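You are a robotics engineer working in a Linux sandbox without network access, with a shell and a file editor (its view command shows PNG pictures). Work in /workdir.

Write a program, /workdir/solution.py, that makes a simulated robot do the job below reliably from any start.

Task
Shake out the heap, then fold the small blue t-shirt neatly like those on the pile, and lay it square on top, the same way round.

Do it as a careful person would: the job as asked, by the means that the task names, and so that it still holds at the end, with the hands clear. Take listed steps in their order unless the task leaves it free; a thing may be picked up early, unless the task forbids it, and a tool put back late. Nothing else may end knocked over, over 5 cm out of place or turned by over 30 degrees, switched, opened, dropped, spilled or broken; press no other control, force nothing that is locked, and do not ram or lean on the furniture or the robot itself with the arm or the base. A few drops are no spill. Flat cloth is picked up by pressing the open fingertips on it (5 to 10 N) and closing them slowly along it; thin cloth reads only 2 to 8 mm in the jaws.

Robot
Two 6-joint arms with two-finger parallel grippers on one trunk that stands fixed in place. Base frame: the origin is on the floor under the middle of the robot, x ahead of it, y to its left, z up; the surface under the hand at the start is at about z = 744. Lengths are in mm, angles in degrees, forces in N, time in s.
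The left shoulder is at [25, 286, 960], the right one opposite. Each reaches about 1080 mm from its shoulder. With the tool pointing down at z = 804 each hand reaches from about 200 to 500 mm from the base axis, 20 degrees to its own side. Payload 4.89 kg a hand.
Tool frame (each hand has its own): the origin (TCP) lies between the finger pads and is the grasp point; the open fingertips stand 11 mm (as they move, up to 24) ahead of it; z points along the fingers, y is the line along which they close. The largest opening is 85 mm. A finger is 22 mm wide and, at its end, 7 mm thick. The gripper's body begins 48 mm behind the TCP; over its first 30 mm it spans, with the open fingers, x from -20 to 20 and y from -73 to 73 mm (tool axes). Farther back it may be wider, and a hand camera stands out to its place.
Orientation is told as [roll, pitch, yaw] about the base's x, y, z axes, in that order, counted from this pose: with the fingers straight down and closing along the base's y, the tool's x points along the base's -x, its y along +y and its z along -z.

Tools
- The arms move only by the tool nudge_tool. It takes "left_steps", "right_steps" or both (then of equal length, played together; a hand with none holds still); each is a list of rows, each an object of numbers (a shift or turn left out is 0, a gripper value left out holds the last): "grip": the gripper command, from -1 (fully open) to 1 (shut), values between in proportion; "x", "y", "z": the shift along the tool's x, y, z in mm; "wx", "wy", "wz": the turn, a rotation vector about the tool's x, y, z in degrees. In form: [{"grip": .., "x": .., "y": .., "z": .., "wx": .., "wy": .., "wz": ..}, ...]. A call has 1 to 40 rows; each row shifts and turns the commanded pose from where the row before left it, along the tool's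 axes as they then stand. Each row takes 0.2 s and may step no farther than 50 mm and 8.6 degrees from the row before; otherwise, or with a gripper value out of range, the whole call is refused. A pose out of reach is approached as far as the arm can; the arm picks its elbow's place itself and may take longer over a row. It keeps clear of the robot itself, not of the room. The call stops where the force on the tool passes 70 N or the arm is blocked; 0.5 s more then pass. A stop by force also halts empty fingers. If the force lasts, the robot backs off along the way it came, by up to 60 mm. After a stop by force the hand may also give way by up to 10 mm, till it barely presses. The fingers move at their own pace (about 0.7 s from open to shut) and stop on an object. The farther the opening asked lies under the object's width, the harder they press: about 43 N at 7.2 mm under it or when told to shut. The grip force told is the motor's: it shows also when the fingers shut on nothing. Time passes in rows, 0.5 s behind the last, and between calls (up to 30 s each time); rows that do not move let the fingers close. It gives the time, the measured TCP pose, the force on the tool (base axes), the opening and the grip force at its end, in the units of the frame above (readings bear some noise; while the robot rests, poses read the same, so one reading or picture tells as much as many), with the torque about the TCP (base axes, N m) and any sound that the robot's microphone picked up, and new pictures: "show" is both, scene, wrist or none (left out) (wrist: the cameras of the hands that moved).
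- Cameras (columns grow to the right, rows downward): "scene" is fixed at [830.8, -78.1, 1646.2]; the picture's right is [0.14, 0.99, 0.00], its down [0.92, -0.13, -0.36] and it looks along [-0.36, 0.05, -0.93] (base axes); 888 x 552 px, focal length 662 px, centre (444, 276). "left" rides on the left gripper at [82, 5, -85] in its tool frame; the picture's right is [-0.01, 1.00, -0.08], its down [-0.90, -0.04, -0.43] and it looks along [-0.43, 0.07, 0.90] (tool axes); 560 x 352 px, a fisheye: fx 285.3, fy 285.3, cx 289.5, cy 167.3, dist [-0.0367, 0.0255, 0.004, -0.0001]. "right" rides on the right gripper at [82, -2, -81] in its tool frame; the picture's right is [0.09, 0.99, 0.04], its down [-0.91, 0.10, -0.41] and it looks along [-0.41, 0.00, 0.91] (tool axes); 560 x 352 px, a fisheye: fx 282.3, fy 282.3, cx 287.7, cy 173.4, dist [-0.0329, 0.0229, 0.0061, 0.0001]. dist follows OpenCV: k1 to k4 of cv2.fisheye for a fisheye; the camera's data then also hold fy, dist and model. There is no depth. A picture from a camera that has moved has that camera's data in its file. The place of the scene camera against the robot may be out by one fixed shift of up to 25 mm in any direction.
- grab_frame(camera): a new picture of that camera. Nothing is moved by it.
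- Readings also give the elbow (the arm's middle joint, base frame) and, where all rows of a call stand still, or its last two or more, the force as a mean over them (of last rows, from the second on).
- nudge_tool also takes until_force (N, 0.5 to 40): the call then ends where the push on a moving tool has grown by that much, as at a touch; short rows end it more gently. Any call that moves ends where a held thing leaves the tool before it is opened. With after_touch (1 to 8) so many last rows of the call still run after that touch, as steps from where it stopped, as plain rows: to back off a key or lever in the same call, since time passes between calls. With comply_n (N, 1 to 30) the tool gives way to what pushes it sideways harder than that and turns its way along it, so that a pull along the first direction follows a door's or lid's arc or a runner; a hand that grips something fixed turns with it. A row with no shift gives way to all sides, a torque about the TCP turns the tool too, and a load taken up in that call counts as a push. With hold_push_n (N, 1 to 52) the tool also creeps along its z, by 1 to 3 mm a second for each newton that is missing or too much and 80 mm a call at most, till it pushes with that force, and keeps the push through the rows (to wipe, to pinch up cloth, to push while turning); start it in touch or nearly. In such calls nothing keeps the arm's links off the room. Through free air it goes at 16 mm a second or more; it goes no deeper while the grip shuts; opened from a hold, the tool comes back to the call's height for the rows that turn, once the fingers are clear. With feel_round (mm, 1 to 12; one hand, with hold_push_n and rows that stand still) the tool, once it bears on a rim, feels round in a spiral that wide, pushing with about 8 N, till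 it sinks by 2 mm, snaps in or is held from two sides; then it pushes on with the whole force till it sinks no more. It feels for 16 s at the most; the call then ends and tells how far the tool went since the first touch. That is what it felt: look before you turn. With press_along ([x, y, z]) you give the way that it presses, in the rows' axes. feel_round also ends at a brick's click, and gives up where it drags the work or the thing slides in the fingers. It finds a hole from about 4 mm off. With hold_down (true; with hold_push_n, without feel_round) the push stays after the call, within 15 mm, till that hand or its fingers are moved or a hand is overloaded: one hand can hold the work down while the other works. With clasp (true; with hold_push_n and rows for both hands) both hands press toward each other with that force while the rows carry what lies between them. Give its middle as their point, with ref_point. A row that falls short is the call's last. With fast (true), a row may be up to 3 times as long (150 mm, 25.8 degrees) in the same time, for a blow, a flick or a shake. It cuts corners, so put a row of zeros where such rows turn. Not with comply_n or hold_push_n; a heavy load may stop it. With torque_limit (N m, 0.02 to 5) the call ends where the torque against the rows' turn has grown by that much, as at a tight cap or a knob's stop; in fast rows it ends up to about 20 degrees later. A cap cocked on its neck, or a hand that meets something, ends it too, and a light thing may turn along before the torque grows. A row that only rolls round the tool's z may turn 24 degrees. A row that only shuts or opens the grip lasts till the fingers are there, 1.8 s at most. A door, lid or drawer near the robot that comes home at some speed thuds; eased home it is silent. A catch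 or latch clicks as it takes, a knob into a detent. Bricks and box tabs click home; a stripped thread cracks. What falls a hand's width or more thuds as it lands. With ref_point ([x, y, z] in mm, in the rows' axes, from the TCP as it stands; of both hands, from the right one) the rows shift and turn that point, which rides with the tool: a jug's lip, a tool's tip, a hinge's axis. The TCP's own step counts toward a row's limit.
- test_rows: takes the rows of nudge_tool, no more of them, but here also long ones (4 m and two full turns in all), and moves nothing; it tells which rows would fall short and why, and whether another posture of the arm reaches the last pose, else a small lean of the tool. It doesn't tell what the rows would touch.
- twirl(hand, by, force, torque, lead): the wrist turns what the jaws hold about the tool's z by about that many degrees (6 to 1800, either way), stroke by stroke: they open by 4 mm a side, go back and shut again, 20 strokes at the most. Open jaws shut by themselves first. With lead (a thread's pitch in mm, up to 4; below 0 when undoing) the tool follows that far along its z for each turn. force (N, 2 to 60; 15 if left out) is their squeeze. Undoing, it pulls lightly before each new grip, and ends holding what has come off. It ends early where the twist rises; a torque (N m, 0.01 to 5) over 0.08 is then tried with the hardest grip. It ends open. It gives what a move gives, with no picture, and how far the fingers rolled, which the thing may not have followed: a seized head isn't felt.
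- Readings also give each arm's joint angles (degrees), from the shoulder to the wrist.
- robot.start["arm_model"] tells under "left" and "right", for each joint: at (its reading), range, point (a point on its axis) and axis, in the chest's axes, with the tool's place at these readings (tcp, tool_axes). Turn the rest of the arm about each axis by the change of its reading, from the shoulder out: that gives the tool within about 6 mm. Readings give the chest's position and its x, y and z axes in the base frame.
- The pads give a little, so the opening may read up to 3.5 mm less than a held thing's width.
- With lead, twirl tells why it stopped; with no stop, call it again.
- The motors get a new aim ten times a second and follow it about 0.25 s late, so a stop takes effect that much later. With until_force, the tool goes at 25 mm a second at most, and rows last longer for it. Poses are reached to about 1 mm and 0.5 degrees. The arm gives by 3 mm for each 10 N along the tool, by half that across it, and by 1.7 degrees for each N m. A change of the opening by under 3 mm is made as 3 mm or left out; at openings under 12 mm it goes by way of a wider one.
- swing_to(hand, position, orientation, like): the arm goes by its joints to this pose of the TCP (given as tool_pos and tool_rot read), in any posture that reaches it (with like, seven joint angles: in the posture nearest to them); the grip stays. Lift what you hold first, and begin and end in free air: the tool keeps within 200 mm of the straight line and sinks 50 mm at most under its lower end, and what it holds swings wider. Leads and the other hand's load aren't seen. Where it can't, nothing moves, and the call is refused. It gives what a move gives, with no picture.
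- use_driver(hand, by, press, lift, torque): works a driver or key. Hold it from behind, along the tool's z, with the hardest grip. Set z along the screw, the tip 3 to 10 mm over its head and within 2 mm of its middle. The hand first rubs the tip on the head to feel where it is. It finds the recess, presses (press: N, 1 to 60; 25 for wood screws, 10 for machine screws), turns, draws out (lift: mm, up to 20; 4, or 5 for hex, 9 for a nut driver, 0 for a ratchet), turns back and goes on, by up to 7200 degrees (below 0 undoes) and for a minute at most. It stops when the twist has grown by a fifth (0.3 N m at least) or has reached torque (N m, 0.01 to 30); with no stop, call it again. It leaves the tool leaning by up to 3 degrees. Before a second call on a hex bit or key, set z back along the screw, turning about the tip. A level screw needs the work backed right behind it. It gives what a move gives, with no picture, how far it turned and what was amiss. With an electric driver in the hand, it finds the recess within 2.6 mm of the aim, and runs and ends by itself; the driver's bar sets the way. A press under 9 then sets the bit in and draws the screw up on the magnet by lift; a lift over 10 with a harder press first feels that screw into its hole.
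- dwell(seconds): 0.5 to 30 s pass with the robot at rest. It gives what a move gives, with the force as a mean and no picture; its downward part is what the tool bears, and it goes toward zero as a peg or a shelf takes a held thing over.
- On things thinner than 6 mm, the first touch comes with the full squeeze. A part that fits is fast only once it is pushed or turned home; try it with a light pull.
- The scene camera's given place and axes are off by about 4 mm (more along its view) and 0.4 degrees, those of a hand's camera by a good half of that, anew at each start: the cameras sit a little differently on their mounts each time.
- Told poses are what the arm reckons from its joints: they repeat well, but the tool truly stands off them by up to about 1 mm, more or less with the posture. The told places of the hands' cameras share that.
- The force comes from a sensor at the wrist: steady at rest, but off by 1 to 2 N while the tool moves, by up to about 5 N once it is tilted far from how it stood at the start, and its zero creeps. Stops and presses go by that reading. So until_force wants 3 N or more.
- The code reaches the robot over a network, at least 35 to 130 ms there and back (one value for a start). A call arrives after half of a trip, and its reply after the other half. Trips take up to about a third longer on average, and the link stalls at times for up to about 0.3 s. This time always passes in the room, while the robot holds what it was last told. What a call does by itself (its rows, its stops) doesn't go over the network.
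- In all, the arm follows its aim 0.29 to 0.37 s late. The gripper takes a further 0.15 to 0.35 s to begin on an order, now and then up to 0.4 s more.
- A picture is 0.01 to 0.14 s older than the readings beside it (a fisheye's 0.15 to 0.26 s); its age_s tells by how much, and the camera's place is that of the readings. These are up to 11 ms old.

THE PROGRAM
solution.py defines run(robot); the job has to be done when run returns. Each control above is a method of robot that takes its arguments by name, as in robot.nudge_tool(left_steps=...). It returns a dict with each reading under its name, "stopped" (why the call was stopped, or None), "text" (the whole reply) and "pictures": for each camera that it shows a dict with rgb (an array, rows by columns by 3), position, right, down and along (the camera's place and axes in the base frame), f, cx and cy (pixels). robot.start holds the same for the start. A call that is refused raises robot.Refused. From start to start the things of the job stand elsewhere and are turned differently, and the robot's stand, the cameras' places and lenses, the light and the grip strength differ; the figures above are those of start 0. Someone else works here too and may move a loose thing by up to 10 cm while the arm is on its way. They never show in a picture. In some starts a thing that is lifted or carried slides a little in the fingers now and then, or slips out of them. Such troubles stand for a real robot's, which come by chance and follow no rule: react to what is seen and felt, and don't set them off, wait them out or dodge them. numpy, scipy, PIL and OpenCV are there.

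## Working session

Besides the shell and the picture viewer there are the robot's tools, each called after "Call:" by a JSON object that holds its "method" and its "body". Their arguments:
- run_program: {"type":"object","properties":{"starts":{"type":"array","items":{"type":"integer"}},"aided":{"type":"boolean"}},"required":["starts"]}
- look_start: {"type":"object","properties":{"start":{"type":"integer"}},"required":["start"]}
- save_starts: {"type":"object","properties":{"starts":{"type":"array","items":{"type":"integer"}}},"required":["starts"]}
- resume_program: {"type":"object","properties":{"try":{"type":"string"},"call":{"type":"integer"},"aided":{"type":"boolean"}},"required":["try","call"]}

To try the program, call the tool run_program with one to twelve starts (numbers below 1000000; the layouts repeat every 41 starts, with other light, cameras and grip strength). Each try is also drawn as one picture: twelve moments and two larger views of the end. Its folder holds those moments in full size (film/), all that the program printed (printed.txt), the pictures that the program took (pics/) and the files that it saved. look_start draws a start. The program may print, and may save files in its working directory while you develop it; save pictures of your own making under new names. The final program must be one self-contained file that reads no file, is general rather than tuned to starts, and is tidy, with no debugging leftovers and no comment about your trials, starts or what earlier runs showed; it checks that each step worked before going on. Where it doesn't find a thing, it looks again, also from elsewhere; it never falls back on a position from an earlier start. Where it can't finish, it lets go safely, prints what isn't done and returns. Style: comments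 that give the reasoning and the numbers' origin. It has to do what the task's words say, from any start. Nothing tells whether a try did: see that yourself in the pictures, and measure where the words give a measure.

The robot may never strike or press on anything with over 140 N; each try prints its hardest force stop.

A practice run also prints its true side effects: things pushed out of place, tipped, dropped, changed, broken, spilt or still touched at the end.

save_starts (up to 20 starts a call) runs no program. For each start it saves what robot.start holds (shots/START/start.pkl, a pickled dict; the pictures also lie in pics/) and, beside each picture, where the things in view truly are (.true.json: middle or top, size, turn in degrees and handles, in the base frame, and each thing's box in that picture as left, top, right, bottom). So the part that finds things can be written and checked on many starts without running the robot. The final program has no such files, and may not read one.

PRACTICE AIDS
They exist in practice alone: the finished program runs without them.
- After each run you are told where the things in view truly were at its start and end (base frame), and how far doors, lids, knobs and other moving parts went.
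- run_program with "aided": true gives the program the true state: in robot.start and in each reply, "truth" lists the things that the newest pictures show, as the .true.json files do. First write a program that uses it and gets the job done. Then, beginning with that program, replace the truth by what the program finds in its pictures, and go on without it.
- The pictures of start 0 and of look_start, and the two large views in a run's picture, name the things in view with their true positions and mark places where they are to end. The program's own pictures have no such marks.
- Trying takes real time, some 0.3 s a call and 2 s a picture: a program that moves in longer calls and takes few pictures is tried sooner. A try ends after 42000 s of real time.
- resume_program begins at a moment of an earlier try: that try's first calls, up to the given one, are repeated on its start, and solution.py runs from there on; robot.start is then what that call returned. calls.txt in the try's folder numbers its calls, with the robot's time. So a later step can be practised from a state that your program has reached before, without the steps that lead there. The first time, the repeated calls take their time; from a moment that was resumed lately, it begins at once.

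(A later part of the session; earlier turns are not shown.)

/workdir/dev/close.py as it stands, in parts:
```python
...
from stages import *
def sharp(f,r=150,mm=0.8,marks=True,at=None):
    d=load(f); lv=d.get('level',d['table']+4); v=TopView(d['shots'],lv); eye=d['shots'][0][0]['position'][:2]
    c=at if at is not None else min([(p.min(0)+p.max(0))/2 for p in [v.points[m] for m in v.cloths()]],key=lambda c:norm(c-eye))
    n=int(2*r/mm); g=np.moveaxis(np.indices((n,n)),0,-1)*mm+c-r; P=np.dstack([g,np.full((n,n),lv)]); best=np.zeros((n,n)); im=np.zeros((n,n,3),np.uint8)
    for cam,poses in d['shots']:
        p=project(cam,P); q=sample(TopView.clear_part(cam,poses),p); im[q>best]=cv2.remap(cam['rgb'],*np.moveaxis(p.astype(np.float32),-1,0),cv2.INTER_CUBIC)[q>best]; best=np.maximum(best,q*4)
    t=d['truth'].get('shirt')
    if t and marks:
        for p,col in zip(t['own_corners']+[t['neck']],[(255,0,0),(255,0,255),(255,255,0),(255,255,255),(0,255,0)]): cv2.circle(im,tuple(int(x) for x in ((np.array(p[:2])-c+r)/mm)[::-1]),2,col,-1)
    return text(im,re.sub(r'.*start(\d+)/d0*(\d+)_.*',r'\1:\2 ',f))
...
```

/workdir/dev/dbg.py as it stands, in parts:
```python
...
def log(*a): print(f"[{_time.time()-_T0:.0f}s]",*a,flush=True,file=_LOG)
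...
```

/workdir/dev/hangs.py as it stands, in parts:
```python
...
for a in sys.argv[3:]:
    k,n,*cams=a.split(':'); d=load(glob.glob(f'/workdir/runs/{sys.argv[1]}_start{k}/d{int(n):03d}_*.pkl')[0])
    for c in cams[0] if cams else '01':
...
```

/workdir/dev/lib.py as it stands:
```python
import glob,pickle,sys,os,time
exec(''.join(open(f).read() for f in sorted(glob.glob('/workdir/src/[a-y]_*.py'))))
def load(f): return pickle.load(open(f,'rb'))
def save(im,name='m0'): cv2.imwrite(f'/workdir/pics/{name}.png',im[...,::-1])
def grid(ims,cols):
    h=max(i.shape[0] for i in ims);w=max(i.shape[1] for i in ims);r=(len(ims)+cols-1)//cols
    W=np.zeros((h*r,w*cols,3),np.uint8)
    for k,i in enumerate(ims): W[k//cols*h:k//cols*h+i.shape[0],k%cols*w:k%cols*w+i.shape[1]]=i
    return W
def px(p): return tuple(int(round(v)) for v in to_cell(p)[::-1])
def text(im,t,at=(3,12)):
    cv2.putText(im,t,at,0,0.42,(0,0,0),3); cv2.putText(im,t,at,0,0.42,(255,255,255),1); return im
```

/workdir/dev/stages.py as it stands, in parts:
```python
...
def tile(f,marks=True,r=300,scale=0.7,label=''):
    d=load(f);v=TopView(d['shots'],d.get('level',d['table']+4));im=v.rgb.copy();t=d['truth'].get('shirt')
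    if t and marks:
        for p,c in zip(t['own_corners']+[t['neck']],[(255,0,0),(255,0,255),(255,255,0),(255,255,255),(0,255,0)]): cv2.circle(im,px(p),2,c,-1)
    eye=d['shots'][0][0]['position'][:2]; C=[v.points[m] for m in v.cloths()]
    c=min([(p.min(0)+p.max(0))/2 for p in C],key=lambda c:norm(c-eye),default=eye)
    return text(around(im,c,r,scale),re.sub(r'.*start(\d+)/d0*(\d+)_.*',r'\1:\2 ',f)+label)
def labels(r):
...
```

Call:
{"method": "run_program", "body": {"starts": [8,9,10,11,12,13,14,15,16,17,18,19], "aided": true}}

```text
start 8: the program ran to its end; ended at 408 s after 214 calls; force stops 0; side effects: none; picture: runs/011_start8/film.png
truly, at the start (base frame, mm): small blue t-shirt middle [735.0, 168.0, 773.0], its own corners (two of the hem, then the upper outer ends) [[801.0, 134.0, 739.0], [786.0, 169.0, 739.0], [735.0, 258.0, 739.0], [813.0, 170.0, 739.0]], the middle of its top edge [685.0, 208.0, 764.0], 17% lying open; guest towel middle [547.0, -389.0, 957.0], its own corners [[522.0, -242.0, 849.0], [549.0, -529.0, 853.0], [570.0, -523.0, 854.0], [543.0, -246.0, 859.0]], 7% lying open; folded small t-shirt middle [417.0, 64.0, 767.0]; folded small t-shirt middle [411.0, 59.0, 747.0]
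truly, at the end (base frame, mm): small blue t-shirt middle [472.0, 552.0, 756.0], its own corners (two of the hem, then the upper outer ends) [[491.0, 732.0, 773.0], [534.0, 620.0, 739.0], [398.0, 357.0, 753.0], [460.0, 448.0, 763.0]], the middle of its top edge [461.0, 449.0, 739.0], 35% lying open; folded small t-shirt middle [417.0, 64.0, 767.0]
Trying anew: the cloth is not in the jaws.

start 9: the program ran to its end; ended at 369 s after 213 calls; force stops 0; side effects: none; picture: runs/011_start9/film.png
truly, at the start (base frame, mm): small blue t-shirt middle [780.0, 129.0, 780.0], its own corners (two of the hem, then the upper outer ends) [[773.0, 86.0, 747.0], [753.0, 135.0, 747.0], [769.0, 245.0, 746.0], [838.0, 90.0, 746.0]], the middle of its top edge [780.0, 159.0, 802.0], 19% lying open; guest towel middle [535.0, -402.0, 964.0], its own corners [[521.0, -255.0, 857.0], [527.0, -542.0, 861.0], [548.0, -538.0, 862.0], [542.0, -260.0, 867.0]], 7% lying open; folded small t-shirt middle [488.0, 42.0, 775.0]; folded small t-shirt middle [480.0, 39.0, 755.0]
truly, at the end (base frame, mm): small blue t-shirt middle [482.0, 44.0, 805.0], its own corners (two of the hem, then the upper outer ends) [[573.0, 2.0, 806.0], [561.0, 0.0, 810.0], [481.0, 55.0, 815.0], [458.0, -20.0, 825.0]], the middle of its top edge [550.0, 14.0, 810.0], 20% lying open; folded small t-shirt middle [488.0, 42.0, 774.0]; folded small t-shirt middle [480.0, 39.0, 755.0]; wash cloth middle [712.0, -300.0, 776.0], its own corners [[708.0, -202.0, 713.0], [695.0, -392.0, 719.0], [733.0, -389.0, 723.0], [717.0, -201.0, 729.0]], 12% lying open
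The shirt lies folded on the pile.

start 10: the program ran to its end; ended at 514 s after 283 calls; force stops 0; side effects: none; picture: runs/011_start10/film.png
truly, at the start (base frame, mm): small blue t-shirt middle [757.0, 111.0, 777.0], its own corners (two of the hem, then the upper outer ends) [[764.0, 155.0, 744.0], [784.0, 105.0, 744.0], [769.0, -4.0, 743.0], [699.0, 150.0, 743.0]], the middle of its top edge [757.0, 81.0, 799.0], 18% lying open; folded small t-shirt middle [538.0, -1.0, 772.0]; folded small t-shirt middle [530.0, 1.0, 752.0]; guest towel middle [517.0, -448.0, 961.0], its own corners [[501.0, -300.0, 854.0], [509.0, -588.0, 858.0], [530.0, -584.0, 859.0], [523.0, -305.0, 864.0]], 7% lying open
truly, at the end (base frame, mm): small blue t-shirt middle [493.0, 680.0, 762.0], its own corners (two of the hem, then the upper outer ends) [[552.0, 537.0, 754.0], [434.0, 507.0, 764.0], [554.0, 709.0, 755.0], [442.0, 712.0, 767.0]], the middle of its top edge [511.0, 637.0, 786.0], 27% lying open
Trying anew: no print shows on top of the pile.

start 11: the program ran to its end; ended at 393 s after 210 calls; force stops 0; side effects: none; picture: runs/011_start11/film.png
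truly, at the start (base frame, mm): small blue t-shirt middle [756.0, 8.0, 775.0], its own corners (two of the hem, then the upper outer ends) [[664.0, 63.0, 748.0], [803.0, -45.0, 747.0], [859.0, -98.0, 756.0], [745.0, 117.0, 747.0]], the middle of its top edge [856.0, -33.0, 748.0], 23% lying open; guest towel middle [458.0, -475.0, 965.0], its own corners [[452.0, -326.0, 857.0], [441.0, -614.0, 862.0], [462.0, -611.0, 863.0], [473.0, -333.0, 868.0]], 7% lying open; hand towel middle [715.0, -529.0, 945.0], its own corners [[720.0, -389.0, 817.0], [701.0, -667.0, 823.0], [711.0, -661.0, 823.0], [726.0, -394.0, 828.0]], 6% lying open; wash cloth middle [640.0, -383.0, 777.0], its own corners [[642.0, -285.0, 714.0], [618.0, -474.0, 719.0], [656.0, -473.0, 724.0], [651.0, -285.0, 730.0]], 12% lying open
truly, at the end (base frame, mm): small blue t-shirt middle [377.0, -36.0, 805.0], its own corners (two of the hem, then the upper outer ends) [[478.0, -17.0, 798.0], [450.0, -76.0, 790.0], [373.0, 1.0, 808.0], [346.0, -71.0, 811.0]], the middle of its top edge [465.0, -42.0, 790.0], 22% lying open; folded small t-shirt middle [387.0, -31.0, 775.0]; folded small t-shirt middle [381.0, -37.0, 755.0]; wash cloth middle [640.0, -383.0, 777.0], its own corners [[642.0, -285.0, 714.0], [618.0, -474.0, 719.0], [656.0, -473.0, 724.0], [651.0, -285.0, 730.0]], 12% lying open
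The shirt lies folded on the pile.

start 12: the program ran to its end; ended at 416 s after 227 calls; force stops 0; side effects: none; picture: runs/011_start12/film.png
truly, at the start (base frame, mm): small blue t-shirt middle [765.0, 17.0, 771.0], its own corners (two of the hem, then the upper outer ends) [[753.0, -15.0, 744.0], [736.0, 34.0, 744.0], [777.0, 138.0, 746.0], [817.0, -96.0, 743.0]], the middle of its top edge [770.0, 78.0, 767.0], 22% lying open; guest towel middle [472.0, -480.0, 961.0], its own corners [[468.0, -331.0, 853.0], [454.0, -619.0, 858.0], [476.0, -616.0, 859.0], [489.0, -338.0, 864.0]], 7% lying open; hand towel middle [729.0, -537.0, 941.0], its own corners [[735.0, -396.0, 813.0], [714.0, -675.0, 819.0], [724.0, -669.0, 820.0], [742.0, -401.0, 824.0]], 6% lying open; wash cloth middle [656.0, -390.0, 773.0], its own corners [[658.0, -292.0, 710.0], [632.0, -480.0, 716.0], [670.0, -480.0, 720.0], [667.0, -292.0, 726.0]], 12% lying open
truly, at the end (base frame, mm): small blue t-shirt middle [615.0, 387.0, 748.0], its own corners (two of the hem, then the upper outer ends) [[377.0, 496.0, 747.0], [467.0, 197.0, 748.0], [783.0, 203.0, 751.0], [654.0, 625.0, 762.0]], the middle of its top edge [629.0, 375.0, 748.0], 70% lying open; folded small t-shirt middle [389.0, -26.0, 772.0]; folded small t-shirt middle [383.0, -32.0, 752.0]
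truly, parts that move: brown gift box right inner wall turns from 90 (shut) to 0 (open) degrees: 0 at the start, 0 to 0 on the way, 0 at the end
Trying anew: the cloth is not in the jaws.

start 13: the program ran to its end; ended at 382 s after 208 calls; force stops 0; side effects: none; picture: runs/011_start13/film.png
truly, at the start (base frame, mm): small blue t-shirt middle [704.0, 40.0, 778.0], its own corners (two of the hem, then the upper outer ends) [[649.0, 20.0, 747.0], [710.0, 47.0, 747.0], [784.0, 24.0, 746.0], [662.0, 90.0, 746.0]], the middle of its top edge [715.0, 103.0, 747.0], 20% lying open; guest towel middle [442.0, -494.0, 964.0], its own corners [[443.0, -346.0, 856.0], [419.0, -632.0, 861.0], [441.0, -631.0, 862.0], [464.0, -353.0, 867.0]], 7% lying open; hand towel middle [697.0, -560.0, 944.0], its own corners [[708.0, -420.0, 817.0], [676.0, -697.0, 822.0], [687.0, -692.0, 823.0], [714.0, -425.0, 828.0]], 6% lying open; wash cloth middle [629.0, -410.0, 776.0], its own corners [[634.0, -313.0, 713.0], [602.0, -500.0, 719.0], [640.0, -501.0, 723.0], [643.0, -313.0, 729.0]], 12% lying open; folded small t-shirt middle [394.0, -26.0, 775.0]; folded small t-shirt middle [394.0, -34.0, 755.0]
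truly, at the end (base frame, mm): small blue t-shirt middle [380.0, -34.0, 804.0], its own corners (two of the hem, then the upper outer ends) [[420.0, 74.0, 797.0], [460.0, -20.0, 784.0], [364.0, -27.0, 790.0], [427.0, -60.0, 808.0]], the middle of its top edge [449.0, 19.0, 800.0], 21% lying open; folded small t-shirt middle [394.0, -25.0, 774.0]; folded small t-shirt middle [394.0, -34.0, 755.0]
Trying anew: no print shows on top of the pile.
Not done: the shirt is not folded and stacked, as no print shows on top of the pile.

start 14: the program ran to its end; ended at 455 s after 250 calls; force stops 0; side effects: none; picture: runs/011_start14/film.png
truly, at the start (base frame, mm): small blue t-shirt middle [811.0, 75.0, 765.0], its own corners (two of the hem, then the upper outer ends) [[810.0, 42.0, 732.0], [806.0, 75.0, 732.0], [867.0, 147.0, 732.0], [904.0, 25.0, 737.0]], the middle of its top edge [777.0, 128.0, 764.0], 16% lying open; guest towel middle [498.0, -454.0, 950.0], its own corners [[482.0, -306.0, 842.0], [491.0, -594.0, 846.0], [512.0, -590.0, 847.0], [503.0, -312.0, 852.0]], 7% lying open; folded small t-shirt middle [469.0, -1.0, 760.0]; folded small t-shirt middle [462.0, -6.0, 740.0]; wash cloth middle [673.0, -349.0, 762.0], its own corners [[668.0, -252.0, 698.0], [658.0, -442.0, 704.0], [695.0, -438.0, 708.0], [677.0, -251.0, 714.0]], 12% lying open
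truly, at the end (base frame, mm): small blue t-shirt middle [533.0, 322.0, 738.0], its own corners (two of the hem, then the upper outer ends) [[721.0, 223.0, 756.0], [723.0, 200.0, 749.0], [467.0, 406.0, 755.0], [405.0, 320.0, 746.0]], the middle of its top edge [362.0, 412.0, 732.0], 48% lying open
Trying anew: stopped in row 12 (left hand): the held thing left the tool; the commanded pose is now the measured one.
Trying anew: the cloth is not in the jaws.

start 15: the program ran to its end; ended at 520 s after 288 calls; force stops 0; side effects: none; picture: runs/011_start15/film.png
truly, at the start (base frame, mm): small blue t-shirt middle [736.0, 107.0, 764.0], its own corners (two of the hem, then the upper outer ends) [[657.0, 103.0, 734.0], [729.0, 111.0, 734.0], [785.0, 9.0, 733.0], [681.0, 184.0, 733.0]], the middle of its top edge [819.0, 85.0, 737.0], 21% lying open; guest towel middle [481.0, -443.0, 951.0], its own corners [[469.0, -296.0, 843.0], [471.0, -583.0, 848.0], [492.0, -580.0, 849.0], [490.0, -301.0, 854.0]], 7% lying open; folded small t-shirt middle [474.0, 4.0, 762.0]; folded small t-shirt middle [476.0, -4.0, 742.0]
truly, at the end (base frame, mm): small blue t-shirt middle [463.0, -9.0, 788.0], its own corners (two of the hem, then the upper outer ends) [[472.0, 71.0, 780.0], [534.0, 18.0, 764.0], [424.0, 34.0, 784.0], [505.0, -21.0, 791.0]], the middle of its top edge [504.0, 57.0, 773.0], 21% lying open; folded small t-shirt middle [474.0, 5.0, 760.0]; folded small t-shirt middle [476.0, -4.0, 741.0]; wash cloth middle [659.0, -343.0, 763.0], its own corners [[657.0, -246.0, 700.0], [641.0, -435.0, 706.0], [679.0, -433.0, 710.0], [665.0, -245.0, 716.0]], 12% lying open
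The shirt lies folded on the pile.

start 16: the program ran to its end; ended at 434 s after 225 calls; force stops 0; side effects: none; picture: runs/011_start16/film.png
truly, at the start (base frame, mm): small blue t-shirt middle [811.0, 93.0, 774.0], its own corners (two of the hem, then the upper outer ends) [[795.0, 125.0, 736.0], [846.0, 8.0, 736.0], [806.0, 17.0, 765.0], [750.0, 32.0, 736.0]], the middle of its top edge [760.0, 105.0, 818.0], 17% lying open; guest towel middle [504.0, -426.0, 954.0], its own corners [[486.0, -279.0, 846.0], [499.0, -566.0, 851.0], [520.0, -562.0, 851.0], [507.0, -284.0, 856.0]], 7% lying open; hand towel middle [765.0, -459.0, 934.0], its own corners [[758.0, -319.0, 806.0], [762.0, -598.0, 811.0], [772.0, -591.0, 812.0], [765.0, -323.0, 817.0]], 6% lying open; wash cloth middle [678.0, -319.0, 766.0], its own corners [[672.0, -222.0, 702.0], [663.0, -412.0, 708.0], [701.0, -408.0, 712.0], [680.0, -221.0, 718.0]], 12% lying open; face flannel middle [850.0, -542.0, 1227.0], its own corners [[843.0, -417.0, 1159.0], [838.0, -664.0, 1162.0], [865.0, -661.0, 1166.0], [854.0, -417.0, 1169.0]], 11% lying open; folded small t-shirt middle [415.0, 15.0, 765.0]
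truly, at the end (base frame, mm): small blue t-shirt middle [568.0, 439.0, 740.0], its own corners (two of the hem, then the upper outer ends) [[542.0, 528.0, 737.0], [598.0, 693.0, 747.0], [342.0, 470.0, 753.0], [727.0, 236.0, 748.0]], the middle of its top edge [482.0, 275.0, 736.0], 76% lying open; folded small t-shirt middle [415.0, 15.0, 765.0]; folded small t-shirt middle [410.0, 8.0, 744.0]
truly, parts that move: brown gift box right inner wall turns from 90 (shut) to 0 (open) degrees: -0 at the start, -0 to -0 on the way, -0 at the end
Trying anew: stopped in row 4 (left hand): the held thing left the tool; the commanded pose is now the measured one.

start 17: the program ran to its end; ended at 416 s after 207 calls; force stops 0; side effects: none; picture: runs/011_start17/film.png
truly, at the start (base frame, mm): small blue t-shirt middle [752.0, 93.0, 777.0], its own corners (two of the hem, then the upper outer ends) [[761.0, 136.0, 744.0], [779.0, 85.0, 744.0], [758.0, -23.0, 744.0], [696.0, 134.0, 744.0]], the middle of its top edge [751.0, 63.0, 799.0], 18% lying open; guest towel middle [482.0, -453.0, 962.0], its own corners [[475.0, -305.0, 854.0], [467.0, -592.0, 859.0], [489.0, -589.0, 859.0], [496.0, -311.0, 865.0]], 7% lying open; folded small t-shirt middle [442.0, -4.0, 773.0]; folded small t-shirt middle [442.0, -13.0, 753.0]
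truly, at the end (base frame, mm): small blue t-shirt middle [640.0, 406.0, 749.0], its own corners (two of the hem, then the upper outer ends) [[467.0, 599.0, 745.0], [429.0, 317.0, 746.0], [694.0, 150.0, 758.0], [754.0, 613.0, 764.0]], the middle of its top edge [661.0, 383.0, 749.0], 70% lying open; folded small t-shirt middle [442.0, -4.0, 773.0]
Trying anew: the cloth is not in the jaws.

start 18: the program ran to its end; ended at 414 s after 217 calls; force stops 0; side effects: none; picture: runs/011_start18/film.png
truly, at the start (base frame, mm): small blue t-shirt middle [740.0, 59.0, 762.0], its own corners (two of the hem, then the upper outer ends) [[795.0, 95.0, 734.0], [759.0, 34.0, 754.0], [696.0, 124.0, 733.0], [796.0, -33.0, 733.0]], the middle of its top edge [643.0, 69.0, 735.0], 21% lying open; guest towel middle [472.0, -474.0, 951.0], its own corners [[467.0, -326.0, 843.0], [455.0, -613.0, 848.0], [477.0, -610.0, 849.0], [488.0, -332.0, 854.0]], 7% lying open; hand towel middle [730.0, -529.0, 931.0], its own corners [[734.0, -389.0, 803.0], [715.0, -667.0, 809.0], [726.0, -661.0, 810.0], [741.0, -393.0, 814.0]], 6% lying open; wash cloth middle [655.0, -382.0, 763.0], its own corners [[657.0, -285.0, 700.0], [632.0, -474.0, 706.0], [670.0, -473.0, 710.0], [666.0, -285.0, 716.0]], 12% lying open; folded small t-shirt middle [407.0, -14.0, 762.0]; folded small t-shirt middle [400.0, -19.0, 742.0]
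truly, at the end (base frame, mm): small blue t-shirt middle [624.0, 341.0, 739.0], its own corners (two of the hem, then the upper outer ends) [[401.0, 285.0, 737.0], [455.0, 540.0, 734.0], [720.0, 532.0, 754.0], [652.0, 120.0, 738.0]], the middle of its top edge [675.0, 282.0, 743.0], 72% lying open; folded small t-shirt middle [407.0, -14.0, 762.0]; folded small t-shirt middle [400.0, -19.0, 742.0]
Trying anew: the cloth is not in the jaws.

start 19: the program ran to its end; ended at 414 s after 232 calls; force stops 0; side effects: none; picture: runs/011_start19/film.png
truly, at the start (base frame, mm): small blue t-shirt middle [751.0, 104.0, 762.0], its own corners (two of the hem, then the upper outer ends) [[801.0, 58.0, 736.0], [775.0, 27.0, 736.0], [713.0, -22.0, 739.0], [707.0, 163.0, 735.0]], the middle of its top edge [719.0, 90.0, 771.0], 20% lying open; folded small t-shirt middle [499.0, 34.0, 764.0]; guest towel middle [527.0, -434.0, 953.0], its own corners [[511.0, -287.0, 846.0], [519.0, -574.0, 850.0], [541.0, -570.0, 851.0], [532.0, -292.0, 856.0]], 7% lying open; folded small t-shirt middle [492.0, 31.0, 744.0]
truly, at the end (base frame, mm): small blue t-shirt middle [486.0, 28.0, 789.0], its own corners (two of the hem, then the upper outer ends) [[543.0, -46.0, 770.0], [515.0, -53.0, 774.0], [505.0, 1.0, 779.0], [522.0, 88.0, 773.0]], the middle of its top edge [566.0, 8.0, 794.0], 21% lying open; folded small t-shirt middle [500.0, 34.0, 763.0]; folded small t-shirt middle [492.0, 31.0, 744.0]; wash cloth middle [703.0, -330.0, 765.0], its own corners [[698.0, -233.0, 702.0], [686.0, -423.0, 708.0], [724.0, -420.0, 712.0], [706.0, -232.0, 718.0]], 12% lying open
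The shirt lies folded on the pile.
```

```bash
cd /workdir/dev; cat > acts.sh <<'EOF'
# acts.sh RUN
for d in $(ls -d ../runs/$1_start* | sort -t t -k3 -n); do echo -n "${d##*start}: "; grep -hE "\] (ACT|TROUBLE|LATE|DONE)" $d/log.txt | sed 's/^\[[0-9]*s\] //; s/ACT \([a-z]*\).*/\1/; s/TROUBLE.*/!/' | paste -s -d' '; done
EOF
sh acts.sh 011; sed -i "s/v=TopView(d\['shots'\],d.get('level',d\['table'\]+4))/v=TopView(d['shots'],d.get('level',d['table']+6))/" stages.py; python3 stages.py m0 12 3 011_start{8,12,14,16,17,18}
```

```text
8: draw rough swap hem swap hem first second half ! draw LATE
9: draw rough swap hem first second half carry DONE 368.8
10: draw rough rough swap hem swap hem first second half carry ! draw LATE
11: draw rough rough swap hem first second half carry DONE 393.2
12: draw rough swap hem first second half ! draw rough rough LATE
13: draw rough rough swap hem first second half carry !
14: draw rough rough swap ! draw rough swap hem first second half ! LATE
15: draw rough rough rough draw rough rough swap hem first second half carry DONE 519.5
16: draw rough rough swap hem first second half ! draw rough LATE
17: draw rough rough swap hem first second ! draw rough rough LATE
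18: draw rough swap hem first second half ! draw rough rough LATE
19: draw rough rough swap hem first second half carry DONE 413.5
```

View /workdir/pics/m0.png

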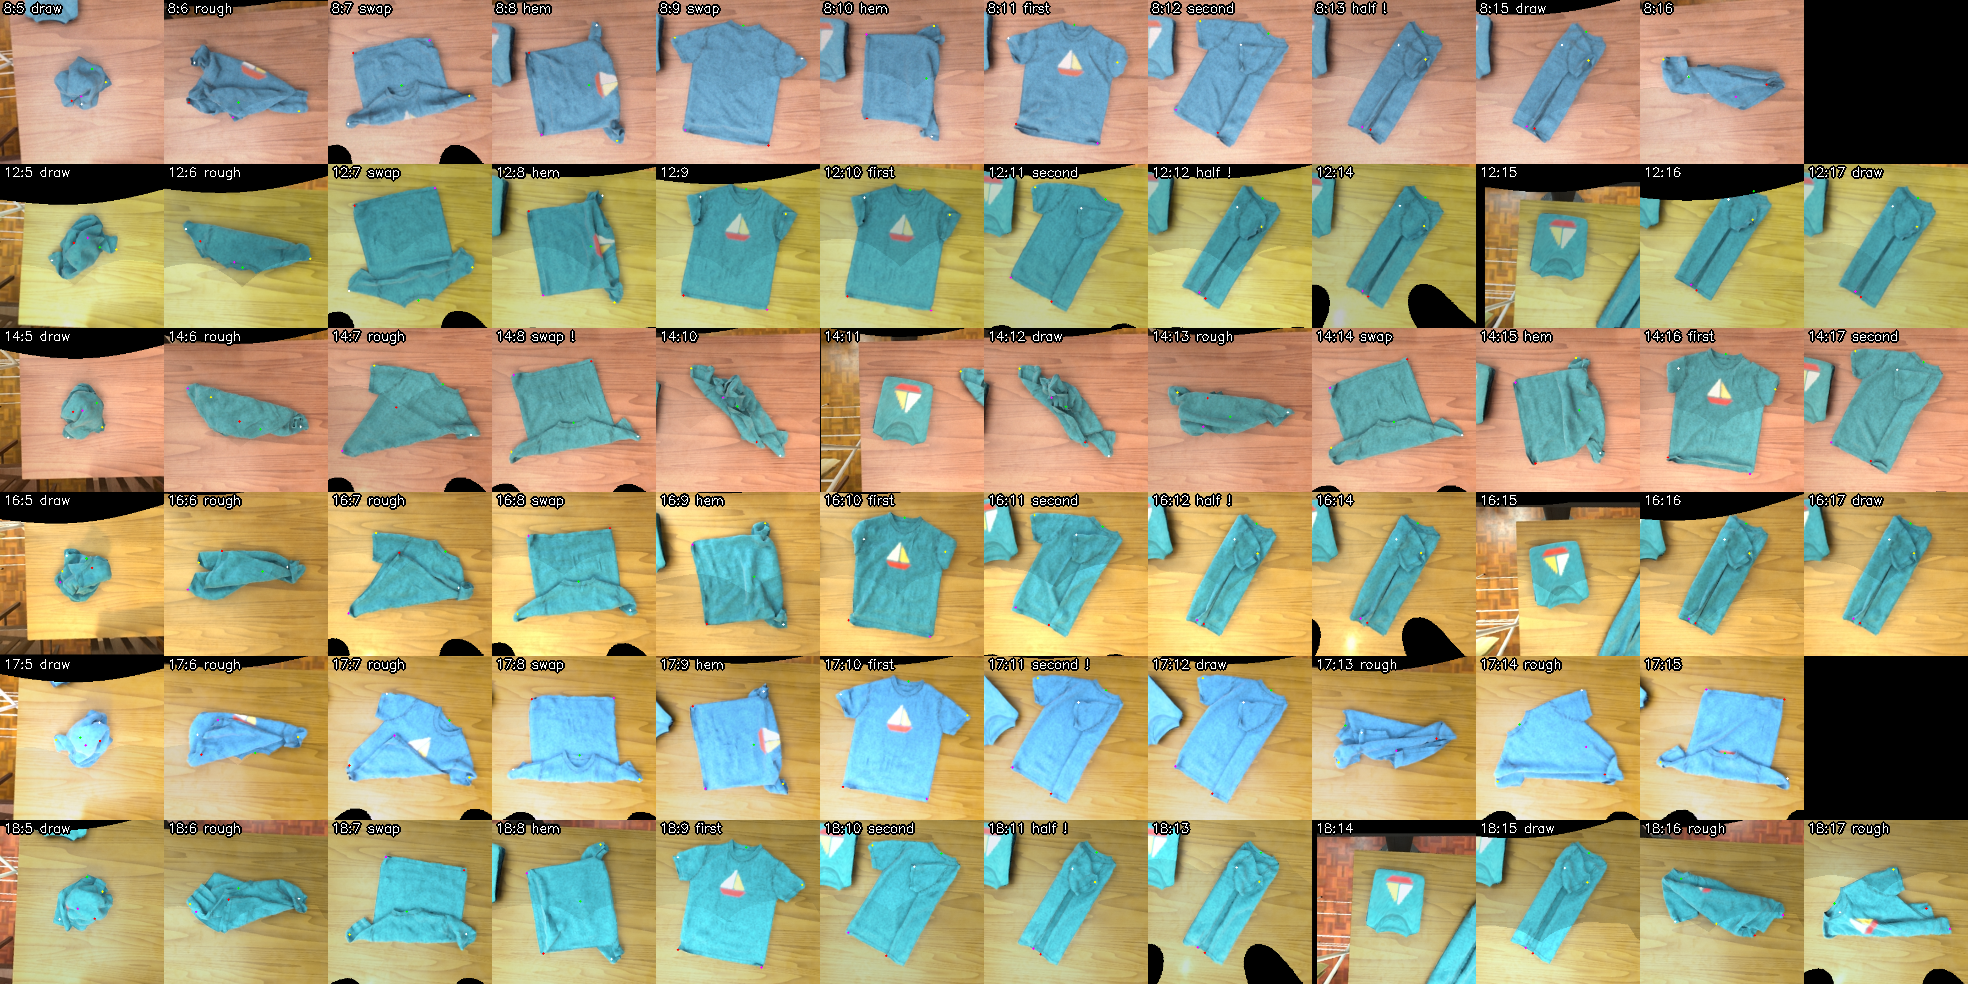

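```bash
cd /workdir/dev; cat > pin.py <<'EOF'
"""pin.py RUN ACT keys..: the pinches of an action"""
import sys,re,glob
for d in sorted(glob.glob(f'../runs/{sys.argv[1]}_start*'),key=lambda d:int(d.split('start')[1])):
    T=open(d+'/log.txt').read(); m=re.search(r'\{.*\}',T.split('\n')[0]); V=eval(m[0]) if m else {}
    for seg in T.split('ACT '+sys.argv[2])[1:]:
        seg=seg.split('dump')[0].split('\n'); I=[i for i,l in enumerate(seg) if 'hold_push' in l]
        if not I: continue
        tab=float(re.search(r'table ([\d.]+)',T)[1])
        def f(l,full=True): return ' '.join((f"{h} z{eval(p)[2]-tab:.0f} ln({eval(p)[3]:.0f},{eval(p)[4]:.0f}) s{eval(p)[5]:.0f} F{eval(F)[2]:.0f} " if full else '')+f"w{w}" for h,p,F,w in re.findall(r'([LR]) (\[.*?\]) F(\[.*?\]) w([\d.]+)',l))
        print(d.split('start')[1],*[V.get(k) for k in sys.argv[3:]],'|',f(seg[I[0]]),'|',f(seg[I[0]+1]))
EOF
python3 pin.py 011 half hinge hsweep htilt brush; echo; python3 pin.py 011 second cuff; echo;  python3 pin.py 011 carry back inset sweep drag
cat > res.py <<'EOF'
"""res.py RUN k..: strip, packet, result and side views"""
from close import *
ims=[]
for k in sys.argv[2:]:
    r=f'{sys.argv[1]}_start{k}'; L=labels(r); N=list(L); T=[]
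    h=[n for n in N if 'half' in L[n]]; c=[n for n in N if 'carry' in L[n]]; f=lambda n:f'/workdir/runs/{r}/d{n:03d}_look.pkl'
    if c: h=[n for n in h if n<c[-1]]
    if h: T+=[sharp(f(h[-1]),240,480/330,lv=10)]+[sharp(f(n),150,300/330,lv=18) for n in N[N.index(h[-1])+1:][:1]]
    if c: T+=[sharp(f(n),150,300/330,lv=56) for n in N[N.index(c[-1])+3:][:2][-1:]]
    for s in glob.glob(f'/workdir/runs/{r}/*side.pkl')[-1:]: T+=[cv2.resize(c['rgb'][0:260,160:420],(330,330)) for c in load(s)['cams']]
    ims+=T+[np.zeros((330,330,3),np.uint8)]*(5-len(T))
save(grid(ims,5))
EOF
sed -i "s/def sharp(f,r=150,mm=0.8,marks=True,at=None):/def sharp(f,r=150,mm=0.8,marks=True,at=None,lv=6):/; s/lv=d.get('level',d\['table'\]+4)/lv=d.get('level',d['table']+lv)/" close.py; python3 res.py 011 9 10 11 13 15 19
```

```text
8 26 0 0 0 | L z6 ln(-1,14) s-101 F6 w0.0 R z11 ln(6,44) s-101 F8 w2.4 | 
9 26 0 0 0 | L z8 ln(-15,-25) s-120 F7 w2.4 R z6 ln(-9,-4) s39 F7 w2.0 | L z21 ln(-35,-2) s-120 F2 w2.4 R z20 ln(2,-8) s40 F1 w2.0
10 32 16 8 0 | L z5 ln(3,-14) s-108 F6 w2.7 R z8 ln(6,30) s-88 F8 w6.8 | L z22 ln(-33,2) s-110 F-0 w2.4 R z21 ln(-1,2) s-84 F1 w2.7
11 26 16 8 0 | L z4 ln(3,-11) s-121 F7 w4.1 R z7 ln(12,19) s-101 F7 w3.3 | L z22 ln(-14,8) s-122 F1 w3.7 R z21 ln(29,-26) s-102 F1 w3.3
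12 26 0 0 32 | L z4 ln(-1,-3) s-122 F6 w0.0 R z7 ln(6,22) s78 F7 w2.7 | 
13 32 0 0 32 | L z4 ln(-0,-0) s-122 F6 w5.3 R z5 ln(3,15) s78 F7 w2.4 | L z20 ln(-12,4) s-122 F1 w2.4 R z22 ln(21,-14) s80 F1 w2.4
14 26 16 8 32 | L z4 ln(5,-5) s-100 F5 w0.0 R z11 ln(13,35) s-100 F7 w2.8 | 
15 26 16 8 32 | L z9 ln(-14,-39) s58 F7 w8.5 R z5 ln(-7,-14) s38 F7 w4.1 | L z21 ln(-31,-3) s54 F2 w2.0 R z21 ln(19,-22) s36 F1 w3.7
16 32 0 0 32 | L z8 ln(-13,-25) s-119 F8 w6.0 R z4 ln(-4,-3) s41 F7 w7.1 | L z79 ln(-12,-25) s-120 F-2 w0.0 R z78 ln(1,-5) s39 F-1 w3.2
18 26 16 8 32 | L z4 ln(9,7) s-101 F7 w0.0 R z7 ln(21,21) s59 F6 w2.4 | 
19 32 16 8 32 | L z8 ln(-7,-30) s-119 F6 w5.3 R z4 ln(-7,-10) s41 F9 w6.0 | L z23 ln(-20,-2) s-122 F2 w2.8 R z21 ln(9,5) s37 F0 w4.4

8 0 | L z2 ln(0,0) s-29 F7 w3.5 R z2 ln(0,0) s-29 F6 w2.9 | L z17 ln(-15,-26) s-30 F-1 w3.5 R z17 ln(6,20) s-29 F0 w2.9
9 1 | L z3 ln(0,0) s-31 F6 w2.4 R z3 ln(4,0) s184 F8 w3.2 | L z18 ln(-16,-25) s-30 F0 w2.4 R z16 ln(5,10) s116 F-0 w2.7
10 0 | L z3 ln(0,0) s-16 F6 w2.4 R z2 ln(1,0) s-16 F6 w3.2 | L z16 ln(-6,-18) s-16 F-0 w2.4 R z16 ln(10,-1) s-16 F-0 w3.2
11 1 | L z2 ln(2,-1) s-31 F7 w1.9 R z3 ln(4,0) s183 F9 w1.9 | L z16 ln(-11,-24) s-30 F-0 w1.9 R z16 ln(10,-18) s117 F0 w1.9
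12 0 | L z2 ln(1,0) s-30 F8 w3.2 R z3 ln(1,-0) s130 F7 w3.2 | L z16 ln(-10,-21) s-30 F-1 w3.2 R z16 ln(11,-10) s130 F1 w3.2
13 1 | L z3 ln(5,-2) s-31 F8 w2.4 R z3 ln(8,1) s3 F7 w2.4 | L z16 ln(-14,-28) s-31 F-0 w2.4 R z17 ln(13,-10) s-65 F1 w1.9
14 0 | L z2 ln(0,0) s-30 F7 w7.1 R z3 ln(2,-1) s-30 F6 w3.7 | L z16 ln(-14,-22) s-29 F0 w3.1 R z16 ln(7,0) s-30 F0 w3.7
15 1 | L z2 ln(2,-1) s-30 F9 w3.7 R z3 ln(6,0) s183 F7 w2.4 | L z17 ln(-13,-25) s-30 F0 w3.1 R z17 ln(10,-5) s116 F0 w2.4
16 0 | L z2 ln(1,0) s-30 F8 w2.8 R z3 ln(2,-1) s150 F6 w5.5 | L z17 ln(-10,-21) s-30 F-1 w2.8 R z16 ln(10,2) s149 F-0 w3.2
17 1 | L z3 ln(0,-0) s-30 F7 w3.3 R z1 ln(6,0) s4 F6 w0.0 | 
18 0 | L z2 ln(2,-1) s-30 F6 w2.7 R z3 ln(5,-2) s-30 F8 w2.4 | L z18 ln(-10,-24) s-30 F-0 w2.7 R z17 ln(12,-9) s-30 F1 w2.4
19 1 | L z3 ln(1,-0) s-30 F7 w8.5 R z2 ln(4,1) s4 F8 w3.7 | L z16 ln(-13,-20) s-30 F1 w3.9 R z15 ln(8,6) s-64 F-0 w3.2
```

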